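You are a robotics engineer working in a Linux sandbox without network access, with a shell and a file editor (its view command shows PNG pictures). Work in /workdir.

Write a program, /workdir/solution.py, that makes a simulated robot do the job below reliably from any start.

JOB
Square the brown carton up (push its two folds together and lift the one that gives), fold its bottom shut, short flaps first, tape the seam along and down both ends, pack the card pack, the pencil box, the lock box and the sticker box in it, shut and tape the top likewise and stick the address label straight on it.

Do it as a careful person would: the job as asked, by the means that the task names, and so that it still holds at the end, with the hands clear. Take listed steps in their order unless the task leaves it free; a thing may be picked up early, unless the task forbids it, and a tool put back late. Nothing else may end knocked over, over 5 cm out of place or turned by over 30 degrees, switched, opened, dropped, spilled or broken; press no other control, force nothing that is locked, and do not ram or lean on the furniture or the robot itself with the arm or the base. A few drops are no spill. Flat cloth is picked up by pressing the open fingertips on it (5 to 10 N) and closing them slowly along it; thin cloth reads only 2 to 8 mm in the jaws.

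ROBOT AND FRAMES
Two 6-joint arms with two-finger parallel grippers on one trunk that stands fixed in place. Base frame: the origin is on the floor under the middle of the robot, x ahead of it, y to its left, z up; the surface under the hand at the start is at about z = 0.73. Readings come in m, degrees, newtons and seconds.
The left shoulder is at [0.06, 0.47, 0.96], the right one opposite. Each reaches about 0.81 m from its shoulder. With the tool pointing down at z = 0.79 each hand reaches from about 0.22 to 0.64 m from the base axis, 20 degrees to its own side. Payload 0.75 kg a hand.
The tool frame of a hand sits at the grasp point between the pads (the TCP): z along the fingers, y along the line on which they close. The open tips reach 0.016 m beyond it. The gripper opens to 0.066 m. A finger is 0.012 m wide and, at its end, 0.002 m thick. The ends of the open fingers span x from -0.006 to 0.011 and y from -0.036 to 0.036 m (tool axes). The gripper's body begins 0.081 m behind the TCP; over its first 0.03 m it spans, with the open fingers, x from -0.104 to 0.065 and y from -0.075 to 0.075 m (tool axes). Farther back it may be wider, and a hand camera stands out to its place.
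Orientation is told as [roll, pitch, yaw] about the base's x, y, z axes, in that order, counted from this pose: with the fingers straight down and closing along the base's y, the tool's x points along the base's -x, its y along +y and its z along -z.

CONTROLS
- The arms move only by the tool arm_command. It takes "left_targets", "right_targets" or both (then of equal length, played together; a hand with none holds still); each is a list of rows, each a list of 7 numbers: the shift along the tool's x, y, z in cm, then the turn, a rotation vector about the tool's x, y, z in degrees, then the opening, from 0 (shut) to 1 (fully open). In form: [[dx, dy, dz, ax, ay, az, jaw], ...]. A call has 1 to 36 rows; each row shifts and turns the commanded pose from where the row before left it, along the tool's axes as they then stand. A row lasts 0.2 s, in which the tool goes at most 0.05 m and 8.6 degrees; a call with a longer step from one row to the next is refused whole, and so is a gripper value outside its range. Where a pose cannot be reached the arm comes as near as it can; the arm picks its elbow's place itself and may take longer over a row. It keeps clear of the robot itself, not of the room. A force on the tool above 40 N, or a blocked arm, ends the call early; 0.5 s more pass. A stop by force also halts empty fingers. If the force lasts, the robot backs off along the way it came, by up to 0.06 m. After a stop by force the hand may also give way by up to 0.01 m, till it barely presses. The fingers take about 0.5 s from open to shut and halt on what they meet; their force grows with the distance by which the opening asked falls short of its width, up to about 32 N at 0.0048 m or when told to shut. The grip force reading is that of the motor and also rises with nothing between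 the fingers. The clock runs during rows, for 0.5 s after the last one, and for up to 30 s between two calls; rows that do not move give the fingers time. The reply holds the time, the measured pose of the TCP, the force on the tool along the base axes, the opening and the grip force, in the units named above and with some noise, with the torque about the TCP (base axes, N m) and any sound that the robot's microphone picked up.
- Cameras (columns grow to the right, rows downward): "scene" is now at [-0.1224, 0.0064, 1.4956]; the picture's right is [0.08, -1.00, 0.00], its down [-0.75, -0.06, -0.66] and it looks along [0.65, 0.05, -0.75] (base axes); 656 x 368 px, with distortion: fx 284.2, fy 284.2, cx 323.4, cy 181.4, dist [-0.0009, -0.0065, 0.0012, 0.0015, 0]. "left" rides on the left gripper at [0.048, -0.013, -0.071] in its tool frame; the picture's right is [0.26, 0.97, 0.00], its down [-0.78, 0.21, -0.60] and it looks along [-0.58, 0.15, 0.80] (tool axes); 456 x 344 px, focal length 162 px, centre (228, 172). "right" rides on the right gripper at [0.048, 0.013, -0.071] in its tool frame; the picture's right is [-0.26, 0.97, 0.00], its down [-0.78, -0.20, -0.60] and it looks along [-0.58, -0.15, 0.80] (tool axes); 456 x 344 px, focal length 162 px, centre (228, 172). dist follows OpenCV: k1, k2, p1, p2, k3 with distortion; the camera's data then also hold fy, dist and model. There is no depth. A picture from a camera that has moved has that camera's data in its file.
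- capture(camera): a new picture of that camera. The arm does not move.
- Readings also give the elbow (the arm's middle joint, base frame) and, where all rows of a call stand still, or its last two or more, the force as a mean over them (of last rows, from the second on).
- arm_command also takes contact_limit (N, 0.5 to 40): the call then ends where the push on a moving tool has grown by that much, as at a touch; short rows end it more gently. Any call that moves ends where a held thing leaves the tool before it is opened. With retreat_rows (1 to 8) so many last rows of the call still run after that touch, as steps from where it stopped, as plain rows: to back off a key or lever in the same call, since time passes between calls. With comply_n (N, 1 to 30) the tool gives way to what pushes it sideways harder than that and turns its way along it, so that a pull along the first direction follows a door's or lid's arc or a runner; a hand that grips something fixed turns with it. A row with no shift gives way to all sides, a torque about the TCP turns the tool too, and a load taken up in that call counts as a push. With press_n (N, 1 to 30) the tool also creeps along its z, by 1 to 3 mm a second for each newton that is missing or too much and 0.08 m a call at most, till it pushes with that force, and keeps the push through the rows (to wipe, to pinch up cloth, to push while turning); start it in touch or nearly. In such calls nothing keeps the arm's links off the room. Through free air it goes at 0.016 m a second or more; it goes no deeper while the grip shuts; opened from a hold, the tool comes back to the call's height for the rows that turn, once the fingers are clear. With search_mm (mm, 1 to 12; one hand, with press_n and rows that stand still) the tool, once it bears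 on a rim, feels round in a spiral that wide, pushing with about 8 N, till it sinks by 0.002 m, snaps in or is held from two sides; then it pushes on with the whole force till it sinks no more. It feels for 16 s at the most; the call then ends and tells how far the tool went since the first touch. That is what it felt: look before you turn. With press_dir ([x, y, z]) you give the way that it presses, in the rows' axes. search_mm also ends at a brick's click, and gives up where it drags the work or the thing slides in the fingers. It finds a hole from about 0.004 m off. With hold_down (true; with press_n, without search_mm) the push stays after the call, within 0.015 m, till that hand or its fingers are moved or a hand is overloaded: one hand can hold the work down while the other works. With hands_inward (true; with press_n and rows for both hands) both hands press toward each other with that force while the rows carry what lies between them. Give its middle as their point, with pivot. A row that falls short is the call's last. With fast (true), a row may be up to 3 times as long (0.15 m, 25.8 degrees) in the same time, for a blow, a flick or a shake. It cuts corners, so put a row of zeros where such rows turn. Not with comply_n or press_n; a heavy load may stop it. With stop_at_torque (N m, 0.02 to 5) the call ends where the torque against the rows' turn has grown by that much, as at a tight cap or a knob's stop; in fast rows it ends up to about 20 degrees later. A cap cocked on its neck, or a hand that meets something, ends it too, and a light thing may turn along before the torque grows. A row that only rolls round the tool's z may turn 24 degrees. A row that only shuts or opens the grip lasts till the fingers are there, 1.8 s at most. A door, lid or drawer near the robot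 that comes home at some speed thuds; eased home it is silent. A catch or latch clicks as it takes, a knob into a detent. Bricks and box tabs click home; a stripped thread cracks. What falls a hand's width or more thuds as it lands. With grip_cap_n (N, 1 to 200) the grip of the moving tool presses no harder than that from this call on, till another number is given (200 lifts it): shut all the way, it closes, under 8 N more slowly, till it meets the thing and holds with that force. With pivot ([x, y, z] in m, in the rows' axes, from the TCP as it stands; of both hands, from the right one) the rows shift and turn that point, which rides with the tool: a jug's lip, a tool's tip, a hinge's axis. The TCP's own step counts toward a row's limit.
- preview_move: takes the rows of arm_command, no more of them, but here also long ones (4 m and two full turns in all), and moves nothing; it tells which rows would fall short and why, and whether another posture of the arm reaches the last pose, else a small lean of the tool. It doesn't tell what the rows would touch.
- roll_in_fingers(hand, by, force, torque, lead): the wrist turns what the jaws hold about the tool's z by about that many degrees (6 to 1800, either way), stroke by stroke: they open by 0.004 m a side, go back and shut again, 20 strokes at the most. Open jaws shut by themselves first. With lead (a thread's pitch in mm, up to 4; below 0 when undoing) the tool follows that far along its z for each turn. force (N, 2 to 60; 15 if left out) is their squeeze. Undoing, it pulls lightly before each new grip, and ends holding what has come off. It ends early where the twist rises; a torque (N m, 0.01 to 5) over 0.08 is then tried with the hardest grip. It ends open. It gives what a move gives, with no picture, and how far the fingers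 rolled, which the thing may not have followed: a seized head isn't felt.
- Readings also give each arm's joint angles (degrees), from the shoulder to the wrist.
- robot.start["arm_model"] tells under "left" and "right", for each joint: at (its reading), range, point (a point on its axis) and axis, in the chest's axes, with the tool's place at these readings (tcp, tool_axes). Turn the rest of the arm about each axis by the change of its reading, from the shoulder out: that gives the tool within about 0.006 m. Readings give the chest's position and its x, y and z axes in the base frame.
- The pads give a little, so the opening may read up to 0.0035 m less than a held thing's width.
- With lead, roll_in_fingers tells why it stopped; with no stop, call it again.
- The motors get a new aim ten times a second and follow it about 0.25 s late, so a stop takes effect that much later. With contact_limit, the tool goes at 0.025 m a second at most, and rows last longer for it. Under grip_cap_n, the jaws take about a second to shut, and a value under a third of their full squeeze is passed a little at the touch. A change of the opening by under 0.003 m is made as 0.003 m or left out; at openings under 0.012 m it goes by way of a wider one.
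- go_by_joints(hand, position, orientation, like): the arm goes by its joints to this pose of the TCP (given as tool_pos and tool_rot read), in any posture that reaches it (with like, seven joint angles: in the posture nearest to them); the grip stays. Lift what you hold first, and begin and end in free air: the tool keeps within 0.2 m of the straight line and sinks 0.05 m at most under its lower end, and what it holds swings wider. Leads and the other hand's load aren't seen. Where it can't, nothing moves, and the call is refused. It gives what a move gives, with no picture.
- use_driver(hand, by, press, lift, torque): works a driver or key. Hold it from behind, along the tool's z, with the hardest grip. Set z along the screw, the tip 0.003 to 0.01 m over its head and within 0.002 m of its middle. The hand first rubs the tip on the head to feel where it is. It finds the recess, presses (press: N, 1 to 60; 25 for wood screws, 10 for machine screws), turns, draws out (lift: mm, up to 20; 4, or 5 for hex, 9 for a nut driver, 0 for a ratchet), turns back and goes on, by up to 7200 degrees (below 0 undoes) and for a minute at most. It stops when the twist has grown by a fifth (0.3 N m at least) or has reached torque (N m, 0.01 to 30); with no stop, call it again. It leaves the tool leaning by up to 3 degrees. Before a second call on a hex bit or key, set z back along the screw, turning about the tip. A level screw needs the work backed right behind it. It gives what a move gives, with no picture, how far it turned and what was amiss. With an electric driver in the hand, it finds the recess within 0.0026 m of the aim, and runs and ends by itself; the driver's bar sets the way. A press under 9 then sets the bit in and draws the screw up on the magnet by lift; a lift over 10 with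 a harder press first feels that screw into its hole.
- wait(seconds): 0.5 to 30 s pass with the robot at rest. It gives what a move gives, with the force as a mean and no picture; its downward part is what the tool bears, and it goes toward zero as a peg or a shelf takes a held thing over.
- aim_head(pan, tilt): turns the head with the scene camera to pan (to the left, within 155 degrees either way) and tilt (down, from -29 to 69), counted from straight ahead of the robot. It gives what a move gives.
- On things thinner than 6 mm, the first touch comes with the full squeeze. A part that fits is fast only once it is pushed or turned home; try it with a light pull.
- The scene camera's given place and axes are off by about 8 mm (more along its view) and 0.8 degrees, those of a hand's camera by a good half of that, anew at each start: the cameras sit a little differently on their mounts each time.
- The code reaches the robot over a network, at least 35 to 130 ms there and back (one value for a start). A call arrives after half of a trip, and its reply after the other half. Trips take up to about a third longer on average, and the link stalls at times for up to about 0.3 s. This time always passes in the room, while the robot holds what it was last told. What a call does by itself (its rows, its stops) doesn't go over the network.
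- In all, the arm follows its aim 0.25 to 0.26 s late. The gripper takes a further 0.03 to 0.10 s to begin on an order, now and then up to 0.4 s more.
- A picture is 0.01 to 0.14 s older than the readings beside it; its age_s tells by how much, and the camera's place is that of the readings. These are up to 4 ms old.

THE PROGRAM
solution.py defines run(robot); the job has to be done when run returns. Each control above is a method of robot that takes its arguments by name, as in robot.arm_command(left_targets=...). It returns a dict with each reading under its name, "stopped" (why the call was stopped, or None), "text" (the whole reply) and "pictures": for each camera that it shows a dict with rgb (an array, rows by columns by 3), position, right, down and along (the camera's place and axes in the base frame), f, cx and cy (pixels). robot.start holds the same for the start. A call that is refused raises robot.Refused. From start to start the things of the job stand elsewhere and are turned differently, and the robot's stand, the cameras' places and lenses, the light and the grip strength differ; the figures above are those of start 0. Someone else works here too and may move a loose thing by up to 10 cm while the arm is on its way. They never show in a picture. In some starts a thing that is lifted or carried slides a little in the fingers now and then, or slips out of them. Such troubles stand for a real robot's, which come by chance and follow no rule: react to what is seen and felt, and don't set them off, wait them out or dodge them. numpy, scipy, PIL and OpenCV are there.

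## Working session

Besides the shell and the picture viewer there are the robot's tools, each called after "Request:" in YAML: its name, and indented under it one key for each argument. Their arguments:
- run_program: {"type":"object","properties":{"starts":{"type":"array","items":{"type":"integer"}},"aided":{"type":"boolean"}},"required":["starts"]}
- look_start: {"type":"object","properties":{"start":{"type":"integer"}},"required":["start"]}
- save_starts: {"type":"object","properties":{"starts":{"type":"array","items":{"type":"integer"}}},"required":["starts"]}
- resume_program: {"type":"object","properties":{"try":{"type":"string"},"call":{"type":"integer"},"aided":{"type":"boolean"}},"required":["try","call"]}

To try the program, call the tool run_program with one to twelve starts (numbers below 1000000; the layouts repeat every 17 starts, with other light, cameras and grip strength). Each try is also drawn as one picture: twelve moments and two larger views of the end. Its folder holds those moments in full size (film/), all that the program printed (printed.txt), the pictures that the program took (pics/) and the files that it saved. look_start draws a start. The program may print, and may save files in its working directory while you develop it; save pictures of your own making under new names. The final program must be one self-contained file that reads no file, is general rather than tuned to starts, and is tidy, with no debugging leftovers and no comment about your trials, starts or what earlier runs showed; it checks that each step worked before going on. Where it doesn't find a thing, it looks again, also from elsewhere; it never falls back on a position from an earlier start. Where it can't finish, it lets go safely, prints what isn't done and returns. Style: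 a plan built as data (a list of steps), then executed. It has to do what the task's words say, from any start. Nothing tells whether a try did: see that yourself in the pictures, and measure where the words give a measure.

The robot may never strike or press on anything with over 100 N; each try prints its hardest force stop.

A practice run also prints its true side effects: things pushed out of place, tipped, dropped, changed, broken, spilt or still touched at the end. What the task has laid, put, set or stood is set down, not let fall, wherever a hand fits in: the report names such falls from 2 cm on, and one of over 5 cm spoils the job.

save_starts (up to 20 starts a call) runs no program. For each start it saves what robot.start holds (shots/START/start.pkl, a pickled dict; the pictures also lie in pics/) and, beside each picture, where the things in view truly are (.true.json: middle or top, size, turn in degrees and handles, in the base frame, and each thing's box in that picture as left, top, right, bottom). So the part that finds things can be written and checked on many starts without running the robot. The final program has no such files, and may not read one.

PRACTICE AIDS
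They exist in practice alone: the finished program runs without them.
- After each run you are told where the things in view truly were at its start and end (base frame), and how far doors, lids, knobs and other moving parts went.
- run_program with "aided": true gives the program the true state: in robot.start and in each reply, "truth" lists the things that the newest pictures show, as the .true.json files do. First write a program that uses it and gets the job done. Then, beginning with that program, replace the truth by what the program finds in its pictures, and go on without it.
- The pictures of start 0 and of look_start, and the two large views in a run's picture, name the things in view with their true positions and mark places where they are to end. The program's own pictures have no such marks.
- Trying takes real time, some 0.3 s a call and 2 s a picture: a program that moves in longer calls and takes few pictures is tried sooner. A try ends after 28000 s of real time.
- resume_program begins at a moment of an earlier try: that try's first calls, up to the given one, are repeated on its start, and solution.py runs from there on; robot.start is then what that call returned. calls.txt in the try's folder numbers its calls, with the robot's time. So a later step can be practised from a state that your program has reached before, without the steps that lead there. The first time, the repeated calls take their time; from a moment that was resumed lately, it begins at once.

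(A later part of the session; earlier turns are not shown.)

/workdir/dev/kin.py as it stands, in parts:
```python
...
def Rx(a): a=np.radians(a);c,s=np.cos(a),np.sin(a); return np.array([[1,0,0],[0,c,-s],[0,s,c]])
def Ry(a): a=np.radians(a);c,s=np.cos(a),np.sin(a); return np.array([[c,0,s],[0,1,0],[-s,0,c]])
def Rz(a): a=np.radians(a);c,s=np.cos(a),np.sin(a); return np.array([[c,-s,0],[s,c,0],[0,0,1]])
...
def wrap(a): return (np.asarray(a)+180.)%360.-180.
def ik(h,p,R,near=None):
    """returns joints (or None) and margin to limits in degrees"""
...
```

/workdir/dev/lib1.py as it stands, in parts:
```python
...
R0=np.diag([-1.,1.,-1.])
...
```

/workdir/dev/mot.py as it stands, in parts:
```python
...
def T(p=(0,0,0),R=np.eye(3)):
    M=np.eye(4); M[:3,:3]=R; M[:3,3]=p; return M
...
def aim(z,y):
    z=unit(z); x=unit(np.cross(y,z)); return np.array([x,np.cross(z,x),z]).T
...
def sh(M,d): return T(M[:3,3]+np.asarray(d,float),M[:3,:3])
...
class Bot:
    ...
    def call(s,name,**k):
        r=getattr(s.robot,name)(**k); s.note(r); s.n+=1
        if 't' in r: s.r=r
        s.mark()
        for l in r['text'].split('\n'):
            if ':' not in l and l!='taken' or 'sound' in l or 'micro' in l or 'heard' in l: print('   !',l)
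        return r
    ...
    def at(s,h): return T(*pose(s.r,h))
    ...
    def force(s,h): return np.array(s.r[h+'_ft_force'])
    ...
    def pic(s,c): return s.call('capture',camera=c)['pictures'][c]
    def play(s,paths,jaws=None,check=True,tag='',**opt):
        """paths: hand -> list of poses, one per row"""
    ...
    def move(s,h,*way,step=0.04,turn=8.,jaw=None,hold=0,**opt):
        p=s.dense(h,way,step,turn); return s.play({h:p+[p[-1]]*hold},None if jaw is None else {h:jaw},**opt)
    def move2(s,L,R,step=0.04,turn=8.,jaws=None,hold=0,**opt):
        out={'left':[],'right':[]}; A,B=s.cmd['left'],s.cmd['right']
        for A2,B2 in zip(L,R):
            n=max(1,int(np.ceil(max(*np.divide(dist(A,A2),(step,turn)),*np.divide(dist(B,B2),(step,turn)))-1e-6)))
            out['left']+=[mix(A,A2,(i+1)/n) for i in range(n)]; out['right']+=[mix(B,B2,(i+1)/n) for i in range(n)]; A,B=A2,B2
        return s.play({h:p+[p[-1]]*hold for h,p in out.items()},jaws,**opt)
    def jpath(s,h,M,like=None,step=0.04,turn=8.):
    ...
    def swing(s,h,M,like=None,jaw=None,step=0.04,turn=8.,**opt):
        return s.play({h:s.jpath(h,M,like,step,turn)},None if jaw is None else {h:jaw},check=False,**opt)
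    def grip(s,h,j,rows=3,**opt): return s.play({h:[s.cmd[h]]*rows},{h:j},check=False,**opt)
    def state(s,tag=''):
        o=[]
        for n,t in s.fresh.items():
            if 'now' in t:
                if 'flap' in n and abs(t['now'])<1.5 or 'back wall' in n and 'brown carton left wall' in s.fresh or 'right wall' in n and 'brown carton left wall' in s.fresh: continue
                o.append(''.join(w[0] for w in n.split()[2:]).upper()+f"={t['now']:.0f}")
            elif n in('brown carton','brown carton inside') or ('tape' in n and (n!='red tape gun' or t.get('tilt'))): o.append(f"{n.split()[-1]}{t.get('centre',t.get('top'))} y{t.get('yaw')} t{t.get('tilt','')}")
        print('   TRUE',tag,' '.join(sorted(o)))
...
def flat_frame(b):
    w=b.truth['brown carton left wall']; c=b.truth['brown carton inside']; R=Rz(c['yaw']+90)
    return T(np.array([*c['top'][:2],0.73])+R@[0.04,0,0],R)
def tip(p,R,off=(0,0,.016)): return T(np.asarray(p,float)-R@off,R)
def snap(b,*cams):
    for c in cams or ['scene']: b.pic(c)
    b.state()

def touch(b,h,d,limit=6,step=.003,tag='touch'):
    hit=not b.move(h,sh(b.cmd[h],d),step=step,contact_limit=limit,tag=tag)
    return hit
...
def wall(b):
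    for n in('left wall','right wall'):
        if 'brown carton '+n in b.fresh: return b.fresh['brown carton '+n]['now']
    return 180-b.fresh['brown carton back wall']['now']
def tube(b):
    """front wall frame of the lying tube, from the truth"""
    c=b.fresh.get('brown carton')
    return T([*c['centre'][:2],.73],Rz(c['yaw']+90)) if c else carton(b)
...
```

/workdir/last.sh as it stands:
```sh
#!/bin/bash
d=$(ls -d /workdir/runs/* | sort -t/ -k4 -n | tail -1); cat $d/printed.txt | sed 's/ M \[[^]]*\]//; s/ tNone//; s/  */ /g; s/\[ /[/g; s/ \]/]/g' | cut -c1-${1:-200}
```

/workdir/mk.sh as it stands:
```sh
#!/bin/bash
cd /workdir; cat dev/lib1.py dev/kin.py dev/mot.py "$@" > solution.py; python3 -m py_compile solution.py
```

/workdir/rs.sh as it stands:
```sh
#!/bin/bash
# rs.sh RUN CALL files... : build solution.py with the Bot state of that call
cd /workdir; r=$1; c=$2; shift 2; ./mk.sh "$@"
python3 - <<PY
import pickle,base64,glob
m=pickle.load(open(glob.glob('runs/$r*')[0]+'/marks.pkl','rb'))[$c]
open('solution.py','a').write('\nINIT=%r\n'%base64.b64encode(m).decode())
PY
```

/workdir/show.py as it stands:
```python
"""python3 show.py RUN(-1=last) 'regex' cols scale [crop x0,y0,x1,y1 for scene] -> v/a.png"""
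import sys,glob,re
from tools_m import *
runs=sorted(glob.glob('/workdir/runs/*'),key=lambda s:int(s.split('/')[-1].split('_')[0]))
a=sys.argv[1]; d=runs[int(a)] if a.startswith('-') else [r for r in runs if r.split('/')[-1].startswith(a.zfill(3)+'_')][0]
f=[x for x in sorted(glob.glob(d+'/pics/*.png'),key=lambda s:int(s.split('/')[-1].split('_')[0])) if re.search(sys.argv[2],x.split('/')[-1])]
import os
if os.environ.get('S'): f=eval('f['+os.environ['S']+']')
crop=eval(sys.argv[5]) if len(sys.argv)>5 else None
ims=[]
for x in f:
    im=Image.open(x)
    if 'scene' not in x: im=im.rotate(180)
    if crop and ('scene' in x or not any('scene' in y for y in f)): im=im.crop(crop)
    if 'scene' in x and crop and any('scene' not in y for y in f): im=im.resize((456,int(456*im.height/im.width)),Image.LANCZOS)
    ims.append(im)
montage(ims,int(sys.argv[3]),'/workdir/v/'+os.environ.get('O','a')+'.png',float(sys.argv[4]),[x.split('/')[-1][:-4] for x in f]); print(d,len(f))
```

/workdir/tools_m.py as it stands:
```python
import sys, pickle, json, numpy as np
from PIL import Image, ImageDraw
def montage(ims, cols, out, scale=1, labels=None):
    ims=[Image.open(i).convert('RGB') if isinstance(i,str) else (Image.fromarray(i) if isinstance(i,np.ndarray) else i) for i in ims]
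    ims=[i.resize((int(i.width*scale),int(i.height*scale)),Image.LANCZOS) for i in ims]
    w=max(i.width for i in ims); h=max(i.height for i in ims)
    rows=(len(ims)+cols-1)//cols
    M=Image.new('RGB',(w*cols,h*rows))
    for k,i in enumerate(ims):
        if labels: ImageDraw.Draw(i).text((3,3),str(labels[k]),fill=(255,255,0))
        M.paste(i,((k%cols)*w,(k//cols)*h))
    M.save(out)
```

View /workdir/v/a.png

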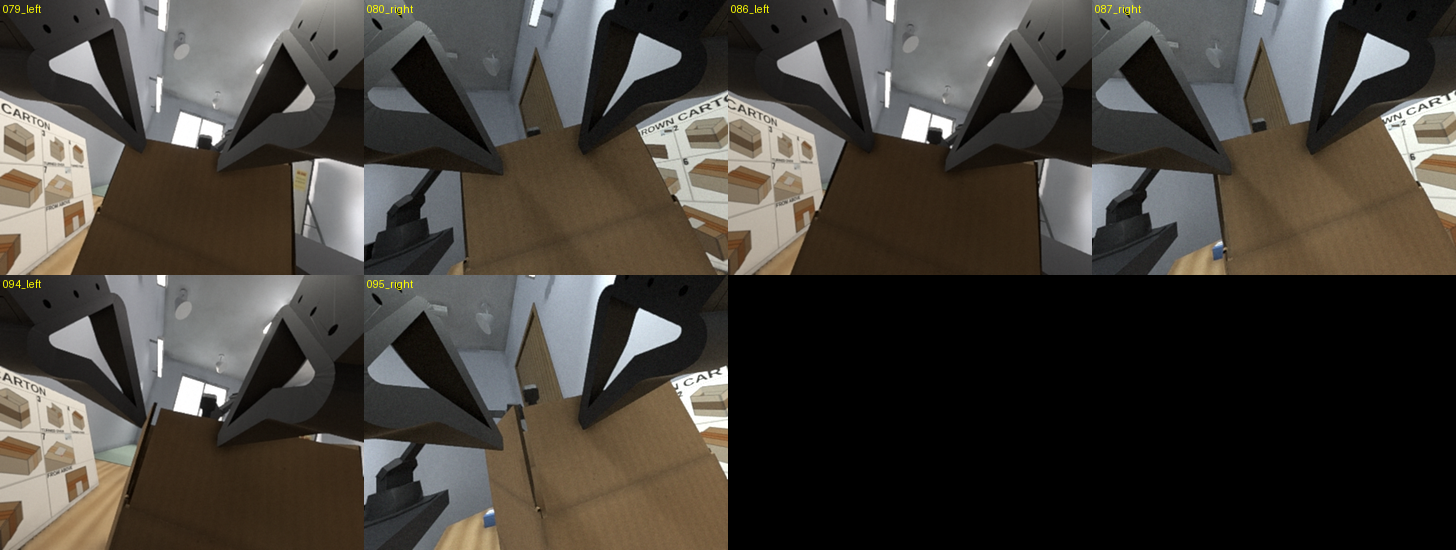

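```bash
cd /workdir; cat > dev/e18.py <<'EOF'
def body(b):
    C=flat_frame(b); b.verbose=False
    b.call('aim_head',pan=-8,tilt=52)
    D=lambda y,z: C@tip([0,y,z],Rz(-90)@Ry(-20)@R0)
    b.swing('left',D(.085,.05)); b.move('left',D(.085,.02),step=.01); touch(b,'left',[0,0,-.03]); b.move('left',sh(b.cmd['left'],[0,0,-.014])); print('left',b.force('left'))
    for name,R in[('upright',Rz(90)@R0),('tilt25',Rz(90)@Ry(-25)@R0),('tilt-20',Rz(90)@Ry(20)@R0),('side15',Rz(90)@Rx(15)@R0)]:
        P=lambda x,y,z: C@tip([x,y,z],R)
        b.swing('right',P(0,-.17,.05)); b.move('right',P(0,-.17,.03),step=.01); touch(b,'right',[0,0,-.035]); z=(b.cmd['right']-P(0,0,0))[2,3]
        for dz in(.015,-.004,-.010):
            b.move('right',P(0,-.17,z+dz),step=.01); o=[]
            for x,y in(.025,-.17),(-.025,-.17),(0,-.17):
                b.move('right',P(x,y,z+dz),step=.01,hold=3); o.append((b.force('right'),(b.at('right')-b.cmd['right'])[:3,3]*1000))
            print(name,dz,'F',o[0][0],o[1][0],'err',o[0][1].round(),o[1][1].round())
        b.move('right',P(0,-.17,.05)); b.pic('scene'); b.state()
EOF
./mk.sh dev/e18.py
```

```text
(no output)
```

Request:
run_program:
  starts: [12]
  aided: true

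```text
start 12: the program ran to its end; ended at 118 s after 73 calls; force stops 0; side effects: none; picture: runs/028_start12/film.png
truly, at the start (base frame, m): card pack middle [0.282, 0.125, 0.742], turned -87.0 degrees; brown carton inside top [0.347, -0.075, 0.808], turned -90.0 degrees; pencil box middle [0.469, 0.301, 0.739], turned 163.0 degrees; lock box middle [0.365, 0.3, 0.746], turned 152.0 degrees; sticker box middle [0.468, 0.176, 0.744], turned 128.0 degrees; address label middle [0.53, 0.16, 0.806], turned -90.0 degrees; brown carton left bottom flap middle [0.307, -0.045, 0.738], turned to 0.0 degrees (shut 90.0, open 0.0); brown carton front bottom flap middle [0.303, -0.075, 0.732], turned to 0.0 degrees (shut 90.0, open 0.0); brown carton left wall middle [0.387, -0.045, 0.738], turned to 2.0 degrees (shut 90.0, open 0.0); brown carton back bottom flap middle [0.303, -0.225, 0.741], turned to 0.0 degrees (shut 90.0, open 0.0); brown carton back wall middle [0.387, -0.225, 0.741], turned to 178.0 degrees (shut 90.0, open 0.0); brown carton left top flap middle [0.467, -0.045, 0.738], turned to 0.0 degrees (shut 90.0, open 0.0); brown carton front top flap middle [0.471, -0.075, 0.732], turned to 0.0 degrees (shut 90.0, open 0.0); label feeder middle [0.583, 0.16, 0.767], turned -90.0 degrees; brown carton back top flap middle [0.471, -0.225, 0.741], turned to 0.0 degrees (shut 90.0, open 0.0)
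truly, at the end (base frame, m): card pack middle [0.282, 0.125, 0.742], turned -87.0 degrees; brown carton inside top [0.343, -0.074, 0.808], turned -94.0 degrees; pencil box middle [0.469, 0.301, 0.739], turned 163.0 degrees; lock box middle [0.365, 0.3, 0.746], turned 152.0 degrees; sticker box middle [0.468, 0.176, 0.744], turned 128.0 degrees; address label middle [0.53, 0.16, 0.806], turned -90.0 degrees; brown carton back wall middle [0.373, -0.226, 0.741], turned to 178.0 degrees (shut 90.0, open 0.0); brown carton left wall middle [0.384, -0.047, 0.738], turned to 2.0 degrees (shut 90.0, open 0.0); brown carton back top flap middle [0.457, -0.231, 0.741], turned to 0.0 degrees (shut 90.0, open 0.0); brown carton left top flap middle [0.464, -0.052, 0.738], turned to 0.0 degrees (shut 90.0, open 0.0); brown carton left bottom flap middle [0.305, -0.041, 0.738], turned to 0.0 degrees (shut 90.0, open 0.0); brown carton back bottom flap middle [0.289, -0.221, 0.741], turned to 0.0 degrees (shut 90.0, open 0.0); brown carton front top flap middle [0.466, -0.082, 0.732], turned to 0.0 degrees (shut 90.0, open 0.0); brown carton front bottom flap middle [0.299, -0.071, 0.732], turned to 0.0 degrees (shut 90.0, open 0.0); red tape gun middle [0.406, -0.476, 0.759], turned 10.0 degrees; label feeder middle [0.583, 0.16, 0.767], turned -90.0 degrees
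truly, parts that move: brown carton left bottom flap turns from 90 (shut) to 0 (open) degrees: 0 at the start, 0 to 0 on the way, 0 at the end; brown carton front bottom flap turns from 90 (shut) to 0 (open) degrees: 0 at the start, 0 to 0 on the way, 0 at the end; brown carton left wall turns from 90 (shut) to 0 (open) degrees: 2 at the start, 2 to 2 on the way, 2 at the end; brown carton back bottom flap turns from 90 (shut) to 0 (open) degrees: 0 at the start, 0 to 0 on the way, 0 at the end; brown carton back wall turns from 90 (shut) to 0 (open) degrees: 178 at the start, 178 to 178 on the way, 178 at the end; brown carton left top flap turns from 90 (shut) to 0 (open) degrees: 0 at the start, 0 to 0 on the way, 0 at the end; brown carton front top flap turns from 90 (shut) to 0 (open) degrees: 0 at the start, 0 to 0.1 on the way, 0 at the end; brown carton back top flap turns from 90 (shut) to 0 (open) degrees: 0 at the start, 0 to 0 on the way, 0 at the end
3  16.8] [7.5 2.5 4.6] err [-5. 10.  9.] [12.  7.  8.]
   TRUE  LW=2 inside[0.346, -0.077, 0.808] y-90.0 t
tilt-20 0.015 F [-4.2 -3.4  1.4] [ 5.4  4.3 -3.7] err [-6.  5.  1.] [-0.  2. -4.]
tilt-20 -0.004 F [-8.8 -5.2  8.3] [7.4 4.5 3.3] err [-6.  5.  4.] [7. 5. 5.]
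tilt-20 -0.01 F [-11.3  -6.5  16. ] [9.5 5.3 8.2] err [-9.  6.  9.] [12.  6. 11.]
   TRUE  LW=2 inside[0.345, -0.077, 0.808] y-93.0 t
side15 0.015 F [-5.2 -3.5  1.3] [ 5.5  3.2 -3.9] err [-6.  5.  0.] [-3.  1. -5.]
side15 -0.004 F [-7.4 -3.5  5.2] [7.5 3.1 2.6] err [-8.  7.  4.] [4. 4. 3.]
side15 -0.01 F [-11.3  -4.1  14.7] [9.3 3.5 7.4] err [-8.  8.  9.] [11.  6.  8.]
   TRUE  LW=2 inside[0.343, -0.074, 0.808] y-94.0 t
real 153
```

```bash
cd /workdir; ./last.sh 140
```

```text
left [-6.1 7.4 12.5]
upright 0.015 F [-4.8 -2.9 0.8] [4.5 2.8 -2.7] err [-3. 4. 2.] [0. 3. -4.]
upright -0.004 F [-8.5 -3.7 7.7] [6.4 3.8 2.9] err [-6. 6. 4.] [6. 5. 4.]
upright -0.01 F [-9.2 -5. 15.6] [8.6 3.6 7.8] err [-4. 7. 9.] [13. 8. 10.]
 TRUE LW=2 inside[0.346, -0.081, 0.808] y-90.0 t
tilt25 0.015 F [-4. -2. 1.7] [4.5 1.2 -3.1] err [-6. 5. 1.] [-1. 2. -3.]
tilt25 -0.004 F [-8.6 -3.3 7.8] [7.1 1.9 1.8] err [-6. 7. 4.] [6. 5. 3.]
tilt25 -0.01 F [-11.8 -4.3 16.8] [7.5 2.5 4.6] err [-5. 10. 9.] [12. 7. 8.]
 TRUE LW=2 inside[0.346, -0.077, 0.808] y-90.0 t
tilt-20 0.015 F [-4.2 -3.4 1.4] [5.4 4.3 -3.7] err [-6. 5. 1.] [-0. 2. -4.]
tilt-20 -0.004 F [-8.8 -5.2 8.3] [7.4 4.5 3.3] err [-6. 5. 4.] [7. 5. 5.]
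tilt-20 -0.01 F [-11.3 -6.5 16.] [9.5 5.3 8.2] err [-9. 6. 9.] [12. 6. 11.]
 TRUE LW=2 inside[0.345, -0.077, 0.808] y-93.0 t
side15 0.015 F [-5.2 -3.5 1.3] [5.5 3.2 -3.9] err [-6. 5. 0.] [-3. 1. -5.]
side15 -0.004 F [-7.4 -3.5 5.2] [7.5 3.1 2.6] err [-8. 7. 4.] [4. 4. 3.]
side15 -0.01 F [-11.3 -4.1 14.7] [9.3 3.5 7.4] err [-8. 8. 9.] [11. 6. 8.]
 TRUE LW=2 inside[0.343, -0.074, 0.808] y-94.0 t
real 153 
```

```bash
cd /workdir
python3 - <<'EOF'
exec(open('/workdir/dev/lib1.py').read()+open('/workdir/dev/kin.py').read()+open('/workdir/dev/mot.py').read())
for cx,cy in(.41,-.09),(.38,-.09),(.45,-.15):
  for sg in(1,-1):
    for roll in(0,30,60,90):
        R=Ry(roll)@Ry(10)@Rz(40)@aim(X,sg*Z); p=np.array([cx-.11+.18*roll/90,cy,.875+.1*roll/90]); print(cx,sg,roll,R[:,0],R[:,2],ik('right',p,R))
EOF
```

```text
0.41 1 0 [-0.633  0.766  0.112] [ 0.754  0.643 -0.133] (array([  70.452,   28.949,  137.687, -148.342,   70.867,  -90.564]), np.float64(26.657853936503074))
0.41 1 30 [-0.492  0.766  0.413] [ 0.587  0.643 -0.492] (array([  54.002,   12.342,  128.777, -165.094,   22.144,  -72.35 ]), np.float64(9.905774335629502))
0.41 1 60 [-0.22   0.766  0.604] [ 0.262  0.643 -0.72 ] (array([ 39.278,  15.227, 104.389,  45.63 ,  27.647,  86.933]), np.float64(54.77346612035062))
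0.41 1 90 [0.112 0.766 0.633] [-0.133  0.643 -0.754] (array([ 29.401,  33.822,  65.801,  41.354,  71.158, 112.412]), np.float64(36.17763399900256))
0.41 -1 0 [ 0.633 -0.766 -0.112] [ 0.754  0.643 -0.133] (array([  70.452,   28.949,  137.687, -148.342,   70.867,   89.436]), np.float64(26.657853936503074))
0.41 -1 30 [ 0.492 -0.766 -0.413] [ 0.587  0.643 -0.492] (array([  54.002,   12.342,  128.777, -165.094,   22.144,  107.65 ]), np.float64(9.905774335629502))
0.41 -1 60 [ 0.22  -0.766 -0.604] [ 0.262  0.643 -0.72 ] (array([ 39.278,  15.227, 104.389,  45.63 ,  27.647, -93.067]), np.float64(54.77346612035062))
0.41 -1 90 [-0.112 -0.766 -0.633] [-0.133  0.643 -0.754] (array([ 29.401,  33.822,  65.801,  41.354,  71.158, -67.588]), np.float64(36.17763399900256))
0.38 1 0 [-0.633  0.766  0.112] [ 0.754  0.643 -0.133] (array([  76.73 ,   28.51 ,  139.437, -142.09 ,   72.729,  -90.972]), np.float64(32.90995762161319))
0.38 1 30 [-0.492  0.766  0.413] [ 0.587  0.643 -0.492] (array([  58.731,   10.135,  132.381, -156.047,   24.434,  -78.15 ]), np.float64(18.95283091265273))
0.38 1 60 [-0.22   0.766  0.604] [ 0.262  0.643 -0.72 ] (array([ 42.183,  11.538, 109.902,  46.228,  24.58 ,  87.911]), np.float64(58.46221334492614))
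0.38 1 90 [0.112 0.766 0.633] [-0.133  0.643 -0.754] (array([ 31.135,  28.284,  75.222,  42.205,  67.13 , 111.   ]), np.float64(41.71560005736422))
0.38 -1 0 [ 0.633 -0.766 -0.112] [ 0.754  0.643 -0.133] (array([  76.73 ,   28.51 ,  139.437, -142.09 ,   72.729,   89.028]), np.float64(32.90995762161319))
0.38 -1 30 [ 0.492 -0.766 -0.413] [ 0.587  0.643 -0.492] (array([  58.731,   10.135,  132.381, -156.047,   24.434,  101.85 ]), np.float64(18.95283091265273))
0.38 -1 60 [ 0.22  -0.766 -0.604] [ 0.262  0.643 -0.72 ] (array([ 42.183,  11.538, 109.902,  46.228,  24.58 , -92.089]), np.float64(58.46221334492614))
0.38 -1 90 [-0.112 -0.766 -0.633] [-0.133  0.643 -0.754] (array([ 31.135,  28.284,  75.222,  42.205,  67.13 , -69.   ]), np.float64(41.71560005736422))
0.45 1 0 [-0.633  0.766  0.112] [ 0.754  0.643 -0.133] (array([  55.982,   27.349,  144.967, -164.031,   74.96 ,  -85.661]), np.float64(10.969232809926098))
0.45 1 30 [-0.492  0.766  0.413] [ 0.587  0.643 -0.492] (array([ 40.698,  10.066, 132.492, 164.852,  23.615, -51.142]), np.float64(10.148415727277381))
0.45 1 60 [-0.22   0.766  0.604] [ 0.262  0.643 -0.72 ] (array([ 28.863,  15.148, 104.508,  50.602,  34.389,  75.141]), np.float64(54.851860343056124))
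0.45 1 90 [0.112 0.766 0.633] [-0.133  0.643 -0.754] (array([ 21.497,  36.244,  61.571,  41.457,  77.682, 107.57 ]), np.float64(33.75559483388973))
0.45 -1 0 [ 0.633 -0.766 -0.112] [ 0.754  0.643 -0.133] (array([  55.982,   27.349,  144.967, -164.031,   74.96 ,   94.339]), np.float64(10.969232809926098))
0.45 -1 30 [ 0.492 -0.766 -0.413] [ 0.587  0.643 -0.492] (array([ 40.698,  10.066, 132.492, 164.852,  23.615, 128.858]), np.float64(10.148415727277381))
0.45 -1 60 [ 0.22  -0.766 -0.604] [ 0.262  0.643 -0.72 ] (array([  28.863,   15.148,  104.508,   50.602,   34.389, -104.859]), np.float64(54.851860343056124))
0.45 -1 90 [-0.112 -0.766 -0.633] [-0.133  0.643 -0.754] (array([ 21.497,  36.244,  61.571,  41.457,  77.682, -72.43 ]), np.float64(33.75559483388973))
```

```bash
cd /workdir; cat >> dev/mot.py <<'EOF'
def other(q): return np.array([*q[:3],wrap(q[3]+180),-q[4],wrap(q[5]+180)])
def solve(h,M,near=None): return ik(h,M[:3,3],M[:3,:3],near)[0]
EOF
cat > dev/e19.py <<'EOF'
def body(b):
    b.move2([sh(b.cmd['left'],[0,.02,.02]),sh(b.cmd['left'],[0,.15,.2])],[sh(b.cmd['right'],[0,-.02,.01]),sh(b.cmd['right'],[0,-.04,.04])])
    b.pic('scene'); C=tube(b); th=np.radians(wall(b))
    G=T([-.122+.006,-.01,.004+.15*np.sin(th)+.002],Ry(12)@Rz(38)@aim(X,-Z))
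    P=sh(C@G,C[:3,:3]@[0,-.15*np.cos(th),0]); back=P@T([0,0,-.045])
    q=other(solve('right',back)); print(q)
    b.swing('right',sh(back,[0,0,.04]),like=q,jaw=.8,tag='over'); b.move('right',back,P,step=.012,tag='in'); snap(b,'right','scene')
    b.grip('right',0,tag='pinch'); snap(b,'right','scene')
    b.move('right',sh(P,[0,0,.06]),step=.012,tag='lift'); snap(b)
    E=T([.41+.077,-.07,.73+.122+.116],Ry(90)@Rz(38)@aim(X,-Z)); Eu=sh(E,[0,0,.035])
    p=b.jpath('right',Eu,like=solve('right',Eu),step=.02,turn=5); n=len(p)
    p=[sh(M,[0,0,.05*np.sin(np.pi*(i+1)/n)]) for i,M in enumerate(p)] if 0 else p
    b.play({'right':p[:n//2]},check=False,tag='turn'); snap(b); b.play({'right':p[n//2:]},check=False,tag='turn'); snap(b)
    b.move('right',E,step=.008,tag='down'); snap(b)
    b.grip('right',.5); b.move('right',E@T([0,0,-.05]),step=.015,tag='off'); snap(b)
EOF
./rs.sh 019 47 dev/e19.py
```

```text
(no output)
```

Request:
resume_program:
  try: "019_start12"
  call: 47
  aided: true

```text
start 12: the program ran to its end; ended at 97 s after 20 calls; force stops 0; side effects: none; picture: runs/029_start12/film.png
truly, at the start (base frame, m): card pack middle [0.282, 0.125, 0.742], turned -87.0 degrees; brown carton inside top [0.347, -0.075, 0.808], turned -90.0 degrees; pencil box middle [0.469, 0.301, 0.739], turned 163.0 degrees; lock box middle [0.365, 0.3, 0.746], turned 152.0 degrees; sticker box middle [0.468, 0.176, 0.744], turned 128.0 degrees; address label middle [0.53, 0.16, 0.806], turned -90.0 degrees; brown carton left bottom flap middle [0.307, -0.045, 0.738], turned to 0.0 degrees (shut 90.0, open 0.0); brown carton front bottom flap middle [0.303, -0.075, 0.732], turned to 0.0 degrees (shut 90.0, open 0.0); brown carton left wall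 middle [0.387, -0.045, 0.738], turned to 2.0 degrees (shut 90.0, open 0.0); brown carton back bottom flap middle [0.303, -0.225, 0.741], turned to 0.0 degrees (shut 90.0, open 0.0); brown carton back wall middle [0.387, -0.225, 0.741], turned to 178.0 degrees (shut 90.0, open 0.0); brown carton left top flap middle [0.467, -0.045, 0.738], turned to 0.0 degrees (shut 90.0, open 0.0); brown carton front top flap middle [0.471, -0.075, 0.732], turned to 0.0 degrees (shut 90.0, open 0.0); label feeder middle [0.583, 0.16, 0.767], turned -90.0 degrees; brown carton back top flap middle [0.471, -0.225, 0.741], turned to 0.0 degrees (shut 90.0, open 0.0)
truly, at the end (base frame, m): brown carton middle [0.409, -0.016, 0.732], turned -91.0 degrees; card pack middle [0.281, 0.144, 0.742], turned -83.0 degrees; pencil box middle [0.469, 0.301, 0.739], turned 163.0 degrees; lock box middle [0.365, 0.3, 0.746], turned 152.0 degrees; sticker box middle [0.471, 0.182, 0.744], turned 126.0 degrees; address label middle [0.53, 0.16, 0.806], turned -90.0 degrees; brown carton back top flap middle [0.491, -0.062, 0.879], turned to 0.0 degrees (shut 90.0, open 0.0); brown carton back wall middle [0.407, -0.06, 0.879], turned to 107.4 degrees (shut 90.0, open 0.0); brown carton back bottom flap middle [0.324, -0.058, 0.879], turned to 0.0 degrees (shut 90.0, open 0.0); brown carton left wall middle [0.411, 0.069, 0.806], turned to 72.6 degrees (shut 90.0, open 0.0); brown carton left bottom flap middle [0.331, 0.07, 0.806], turned to 1.4 degrees (shut 90.0, open 0.0); brown carton right bottom flap middle [0.325, -0.142, 0.805], turned to 1.5 degrees (shut 90.0, open 0.0); brown carton left top flap middle [0.491, 0.067, 0.806], turned to 0.0 degrees (shut 90.0, open 0.0); label feeder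 middle [0.583, 0.16, 0.767], turned -90.0 degrees; brown carton front top flap middle [0.492, -0.018, 0.732], turned to 0.8 degrees (shut 90.0, open 0.0); brown carton front bottom flap middle [0.325, -0.013, 0.732], turned to 1.1 degrees (shut 90.0, open 0.0)
truly, parts that move: brown carton left bottom flap turns from 90 (shut) to 0 (open) degrees: 0 at the start, 0 to 1.4 on the way, 1.4 at the end; brown carton front bottom flap turns from 90 (shut) to 0 (open) degrees: 0 at the start, 0 to 1.1 on the way, 1.1 at the end; brown carton left wall turns from 90 (shut) to 0 (open) degrees: 2 at the start, 2 to 75.7 on the way, 72.6 at the end; brown carton back bottom flap turns from 90 (shut) to 0 (open) degrees: 0 at the start, 0 to 0 on the way, 0 at the end; brown carton back wall turns from 90 (shut) to 0 (open) degrees: 178 at the start, 104.3 to 178 on the way, 107.4 at the end; brown carton left top flap turns from 90 (shut) to 0 (open) degrees: 0 at the start, 0 to 0 on the way, 0 at the end; brown carton front top flap turns from 90 (shut) to 0 (open) degrees: 0 at the start, 0 to 0.8 on the way, 0.8 at the end; brown carton back top flap turns from 90 (shut) to 0 (open) degrees: 0 at the start, 0 to 0 on the way, 0 at the end
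.016, 0.732] y-91.0 t0 inside[0.369, -0.015, 0.808] y-91.0 t
#61 92s turn r at 455,-101,1013 err -32,-31,10 F -7,-5,-2 gap 0.0 q 32,22,77,36,64,-70
   TRUE  LW=73 RBF=2 carton[0.409, -0.016, 0.732] y-91.0 t0 inside[0.369, -0.015, 0.808] y-91.0 t
#63 94s down r at 458,-100,984 err -29,-30,16 F 0,0,3 gap 0.0 q 32,24,80,38,59,-73
   TRUE  LW=73 RBF=2 carton[0.409, -0.016, 0.732] y-91.0 t0 inside[0.369, -0.015, 0.808] y-91.0 t
#65 95s  r at 458,-100,983 err -29,-30,15 F -2,-1,2 gap 32.9 q 32,24,80,38,59,-73
#66 97s off r at 457,-129,1008 err -30,-29,1 F 3,2,-2 gap 32.9 q 29,20,80,37,65,-73
   TRUE  LW=73 RBF=2 carton[0.409, -0.016, 0.732] y-91.0 t0 inside[0.369, -0.015, 0.808] y-91.0 t
real 28
```

```bash
cd /workdir; ./last.sh 140 | tail -48; python3 show.py -1 '.' 5 .66 [200,60,520,300]
```

```text
#48 78s l at 398,242,931 err -0,-1,-3 F 3,-1,-2 gap 45.9 q 12,10,118,61,59,-116
#48 78s r at 393,-301,901 err 1,2,-7 F 1,2,-2 gap 45.9 q 27,10,108,1,62,-62
[76.734 22.778 147.39 38.549 -72.797 -88.738]
#50 81s over r at 270,-126,929 err 7,1,4 F 1,1,2 gap 52.9 q 76,12,147,40,-65,-95
#51 83s in r at 269,-130,895 err -28,-31,17 F -2,-5,9 gap 52.9 q 76,21,147,38,-72,-90
 TRUE LW=73 RBF=2 carton[0.409, -0.016, 0.732] y-91.0 t0 inside[0.369, -0.015, 0.808] y-91.0 t
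#54 84s pinch r at 270,-129,895 err -27,-30,17 F -1,-5,11 gap 0.0 q 76,22,147,38,-73,-89
 TRUE LW=73 RBF=2 carton[0.409, -0.016, 0.732] y-91.0 t0 inside[0.369, -0.015, 0.808] y-91.0 t
#57 86s lift r at 269,-129,947 err -28,-29,9 F 2,3,-5 gap 0.0 q 76,8,148,42,-62,-100
 TRUE LW=73 RBF=2 carton[0.409, -0.016, 0.732] y-91.0 t0 inside[0.369, -0.015, 0.808] y-91.0 t
#59 89s turn r at 377,-41,937 err -33,-31,11 F -4,-3,2 gap 0.0 q 53,14,112,38,1,-83
 TRUE LW=73 RBF=2 carton[0.409, -0.016, 0.732] y-91.0 t0 inside[0.369, -0.015, 0.808] y-91.0 t
#61 92s turn r at 455,-101,1013 err -32,-31,10 F -7,-5,-2 gap 0.0 q 32,22,77,36,64,-70
 TRUE LW=73 RBF=2 carton[0.409, -0.016, 0.732] y-91.0 t0 inside[0.369, -0.015, 0.808] y-91.0 t
#63 94s down r at 458,-100,984 err -29,-30,16 F 0,0,3 gap 0.0 q 32,24,80,38,59,-73
 TRUE LW=73 RBF=2 carton[0.409, -0.016, 0.732] y-91.0 t0 inside[0.369, -0.015, 0.808] y-91.0 t
#65 95s r at 458,-100,983 err -29,-30,15 F -2,-1,2 gap 32.9 q 32,24,80,38,59,-73
#66 97s off r at 457,-129,1008 err -30,-29,1 F 3,2,-2 gap 32.9 q 29,20,80,37,65,-73
 TRUE LW=73 RBF=2 carton[0.409, -0.016, 0.732] y-91.0 t0 inside[0.369, -0.015, 0.808] y-91.0 t
real 28 
/workdir/runs/029_start12 11
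```

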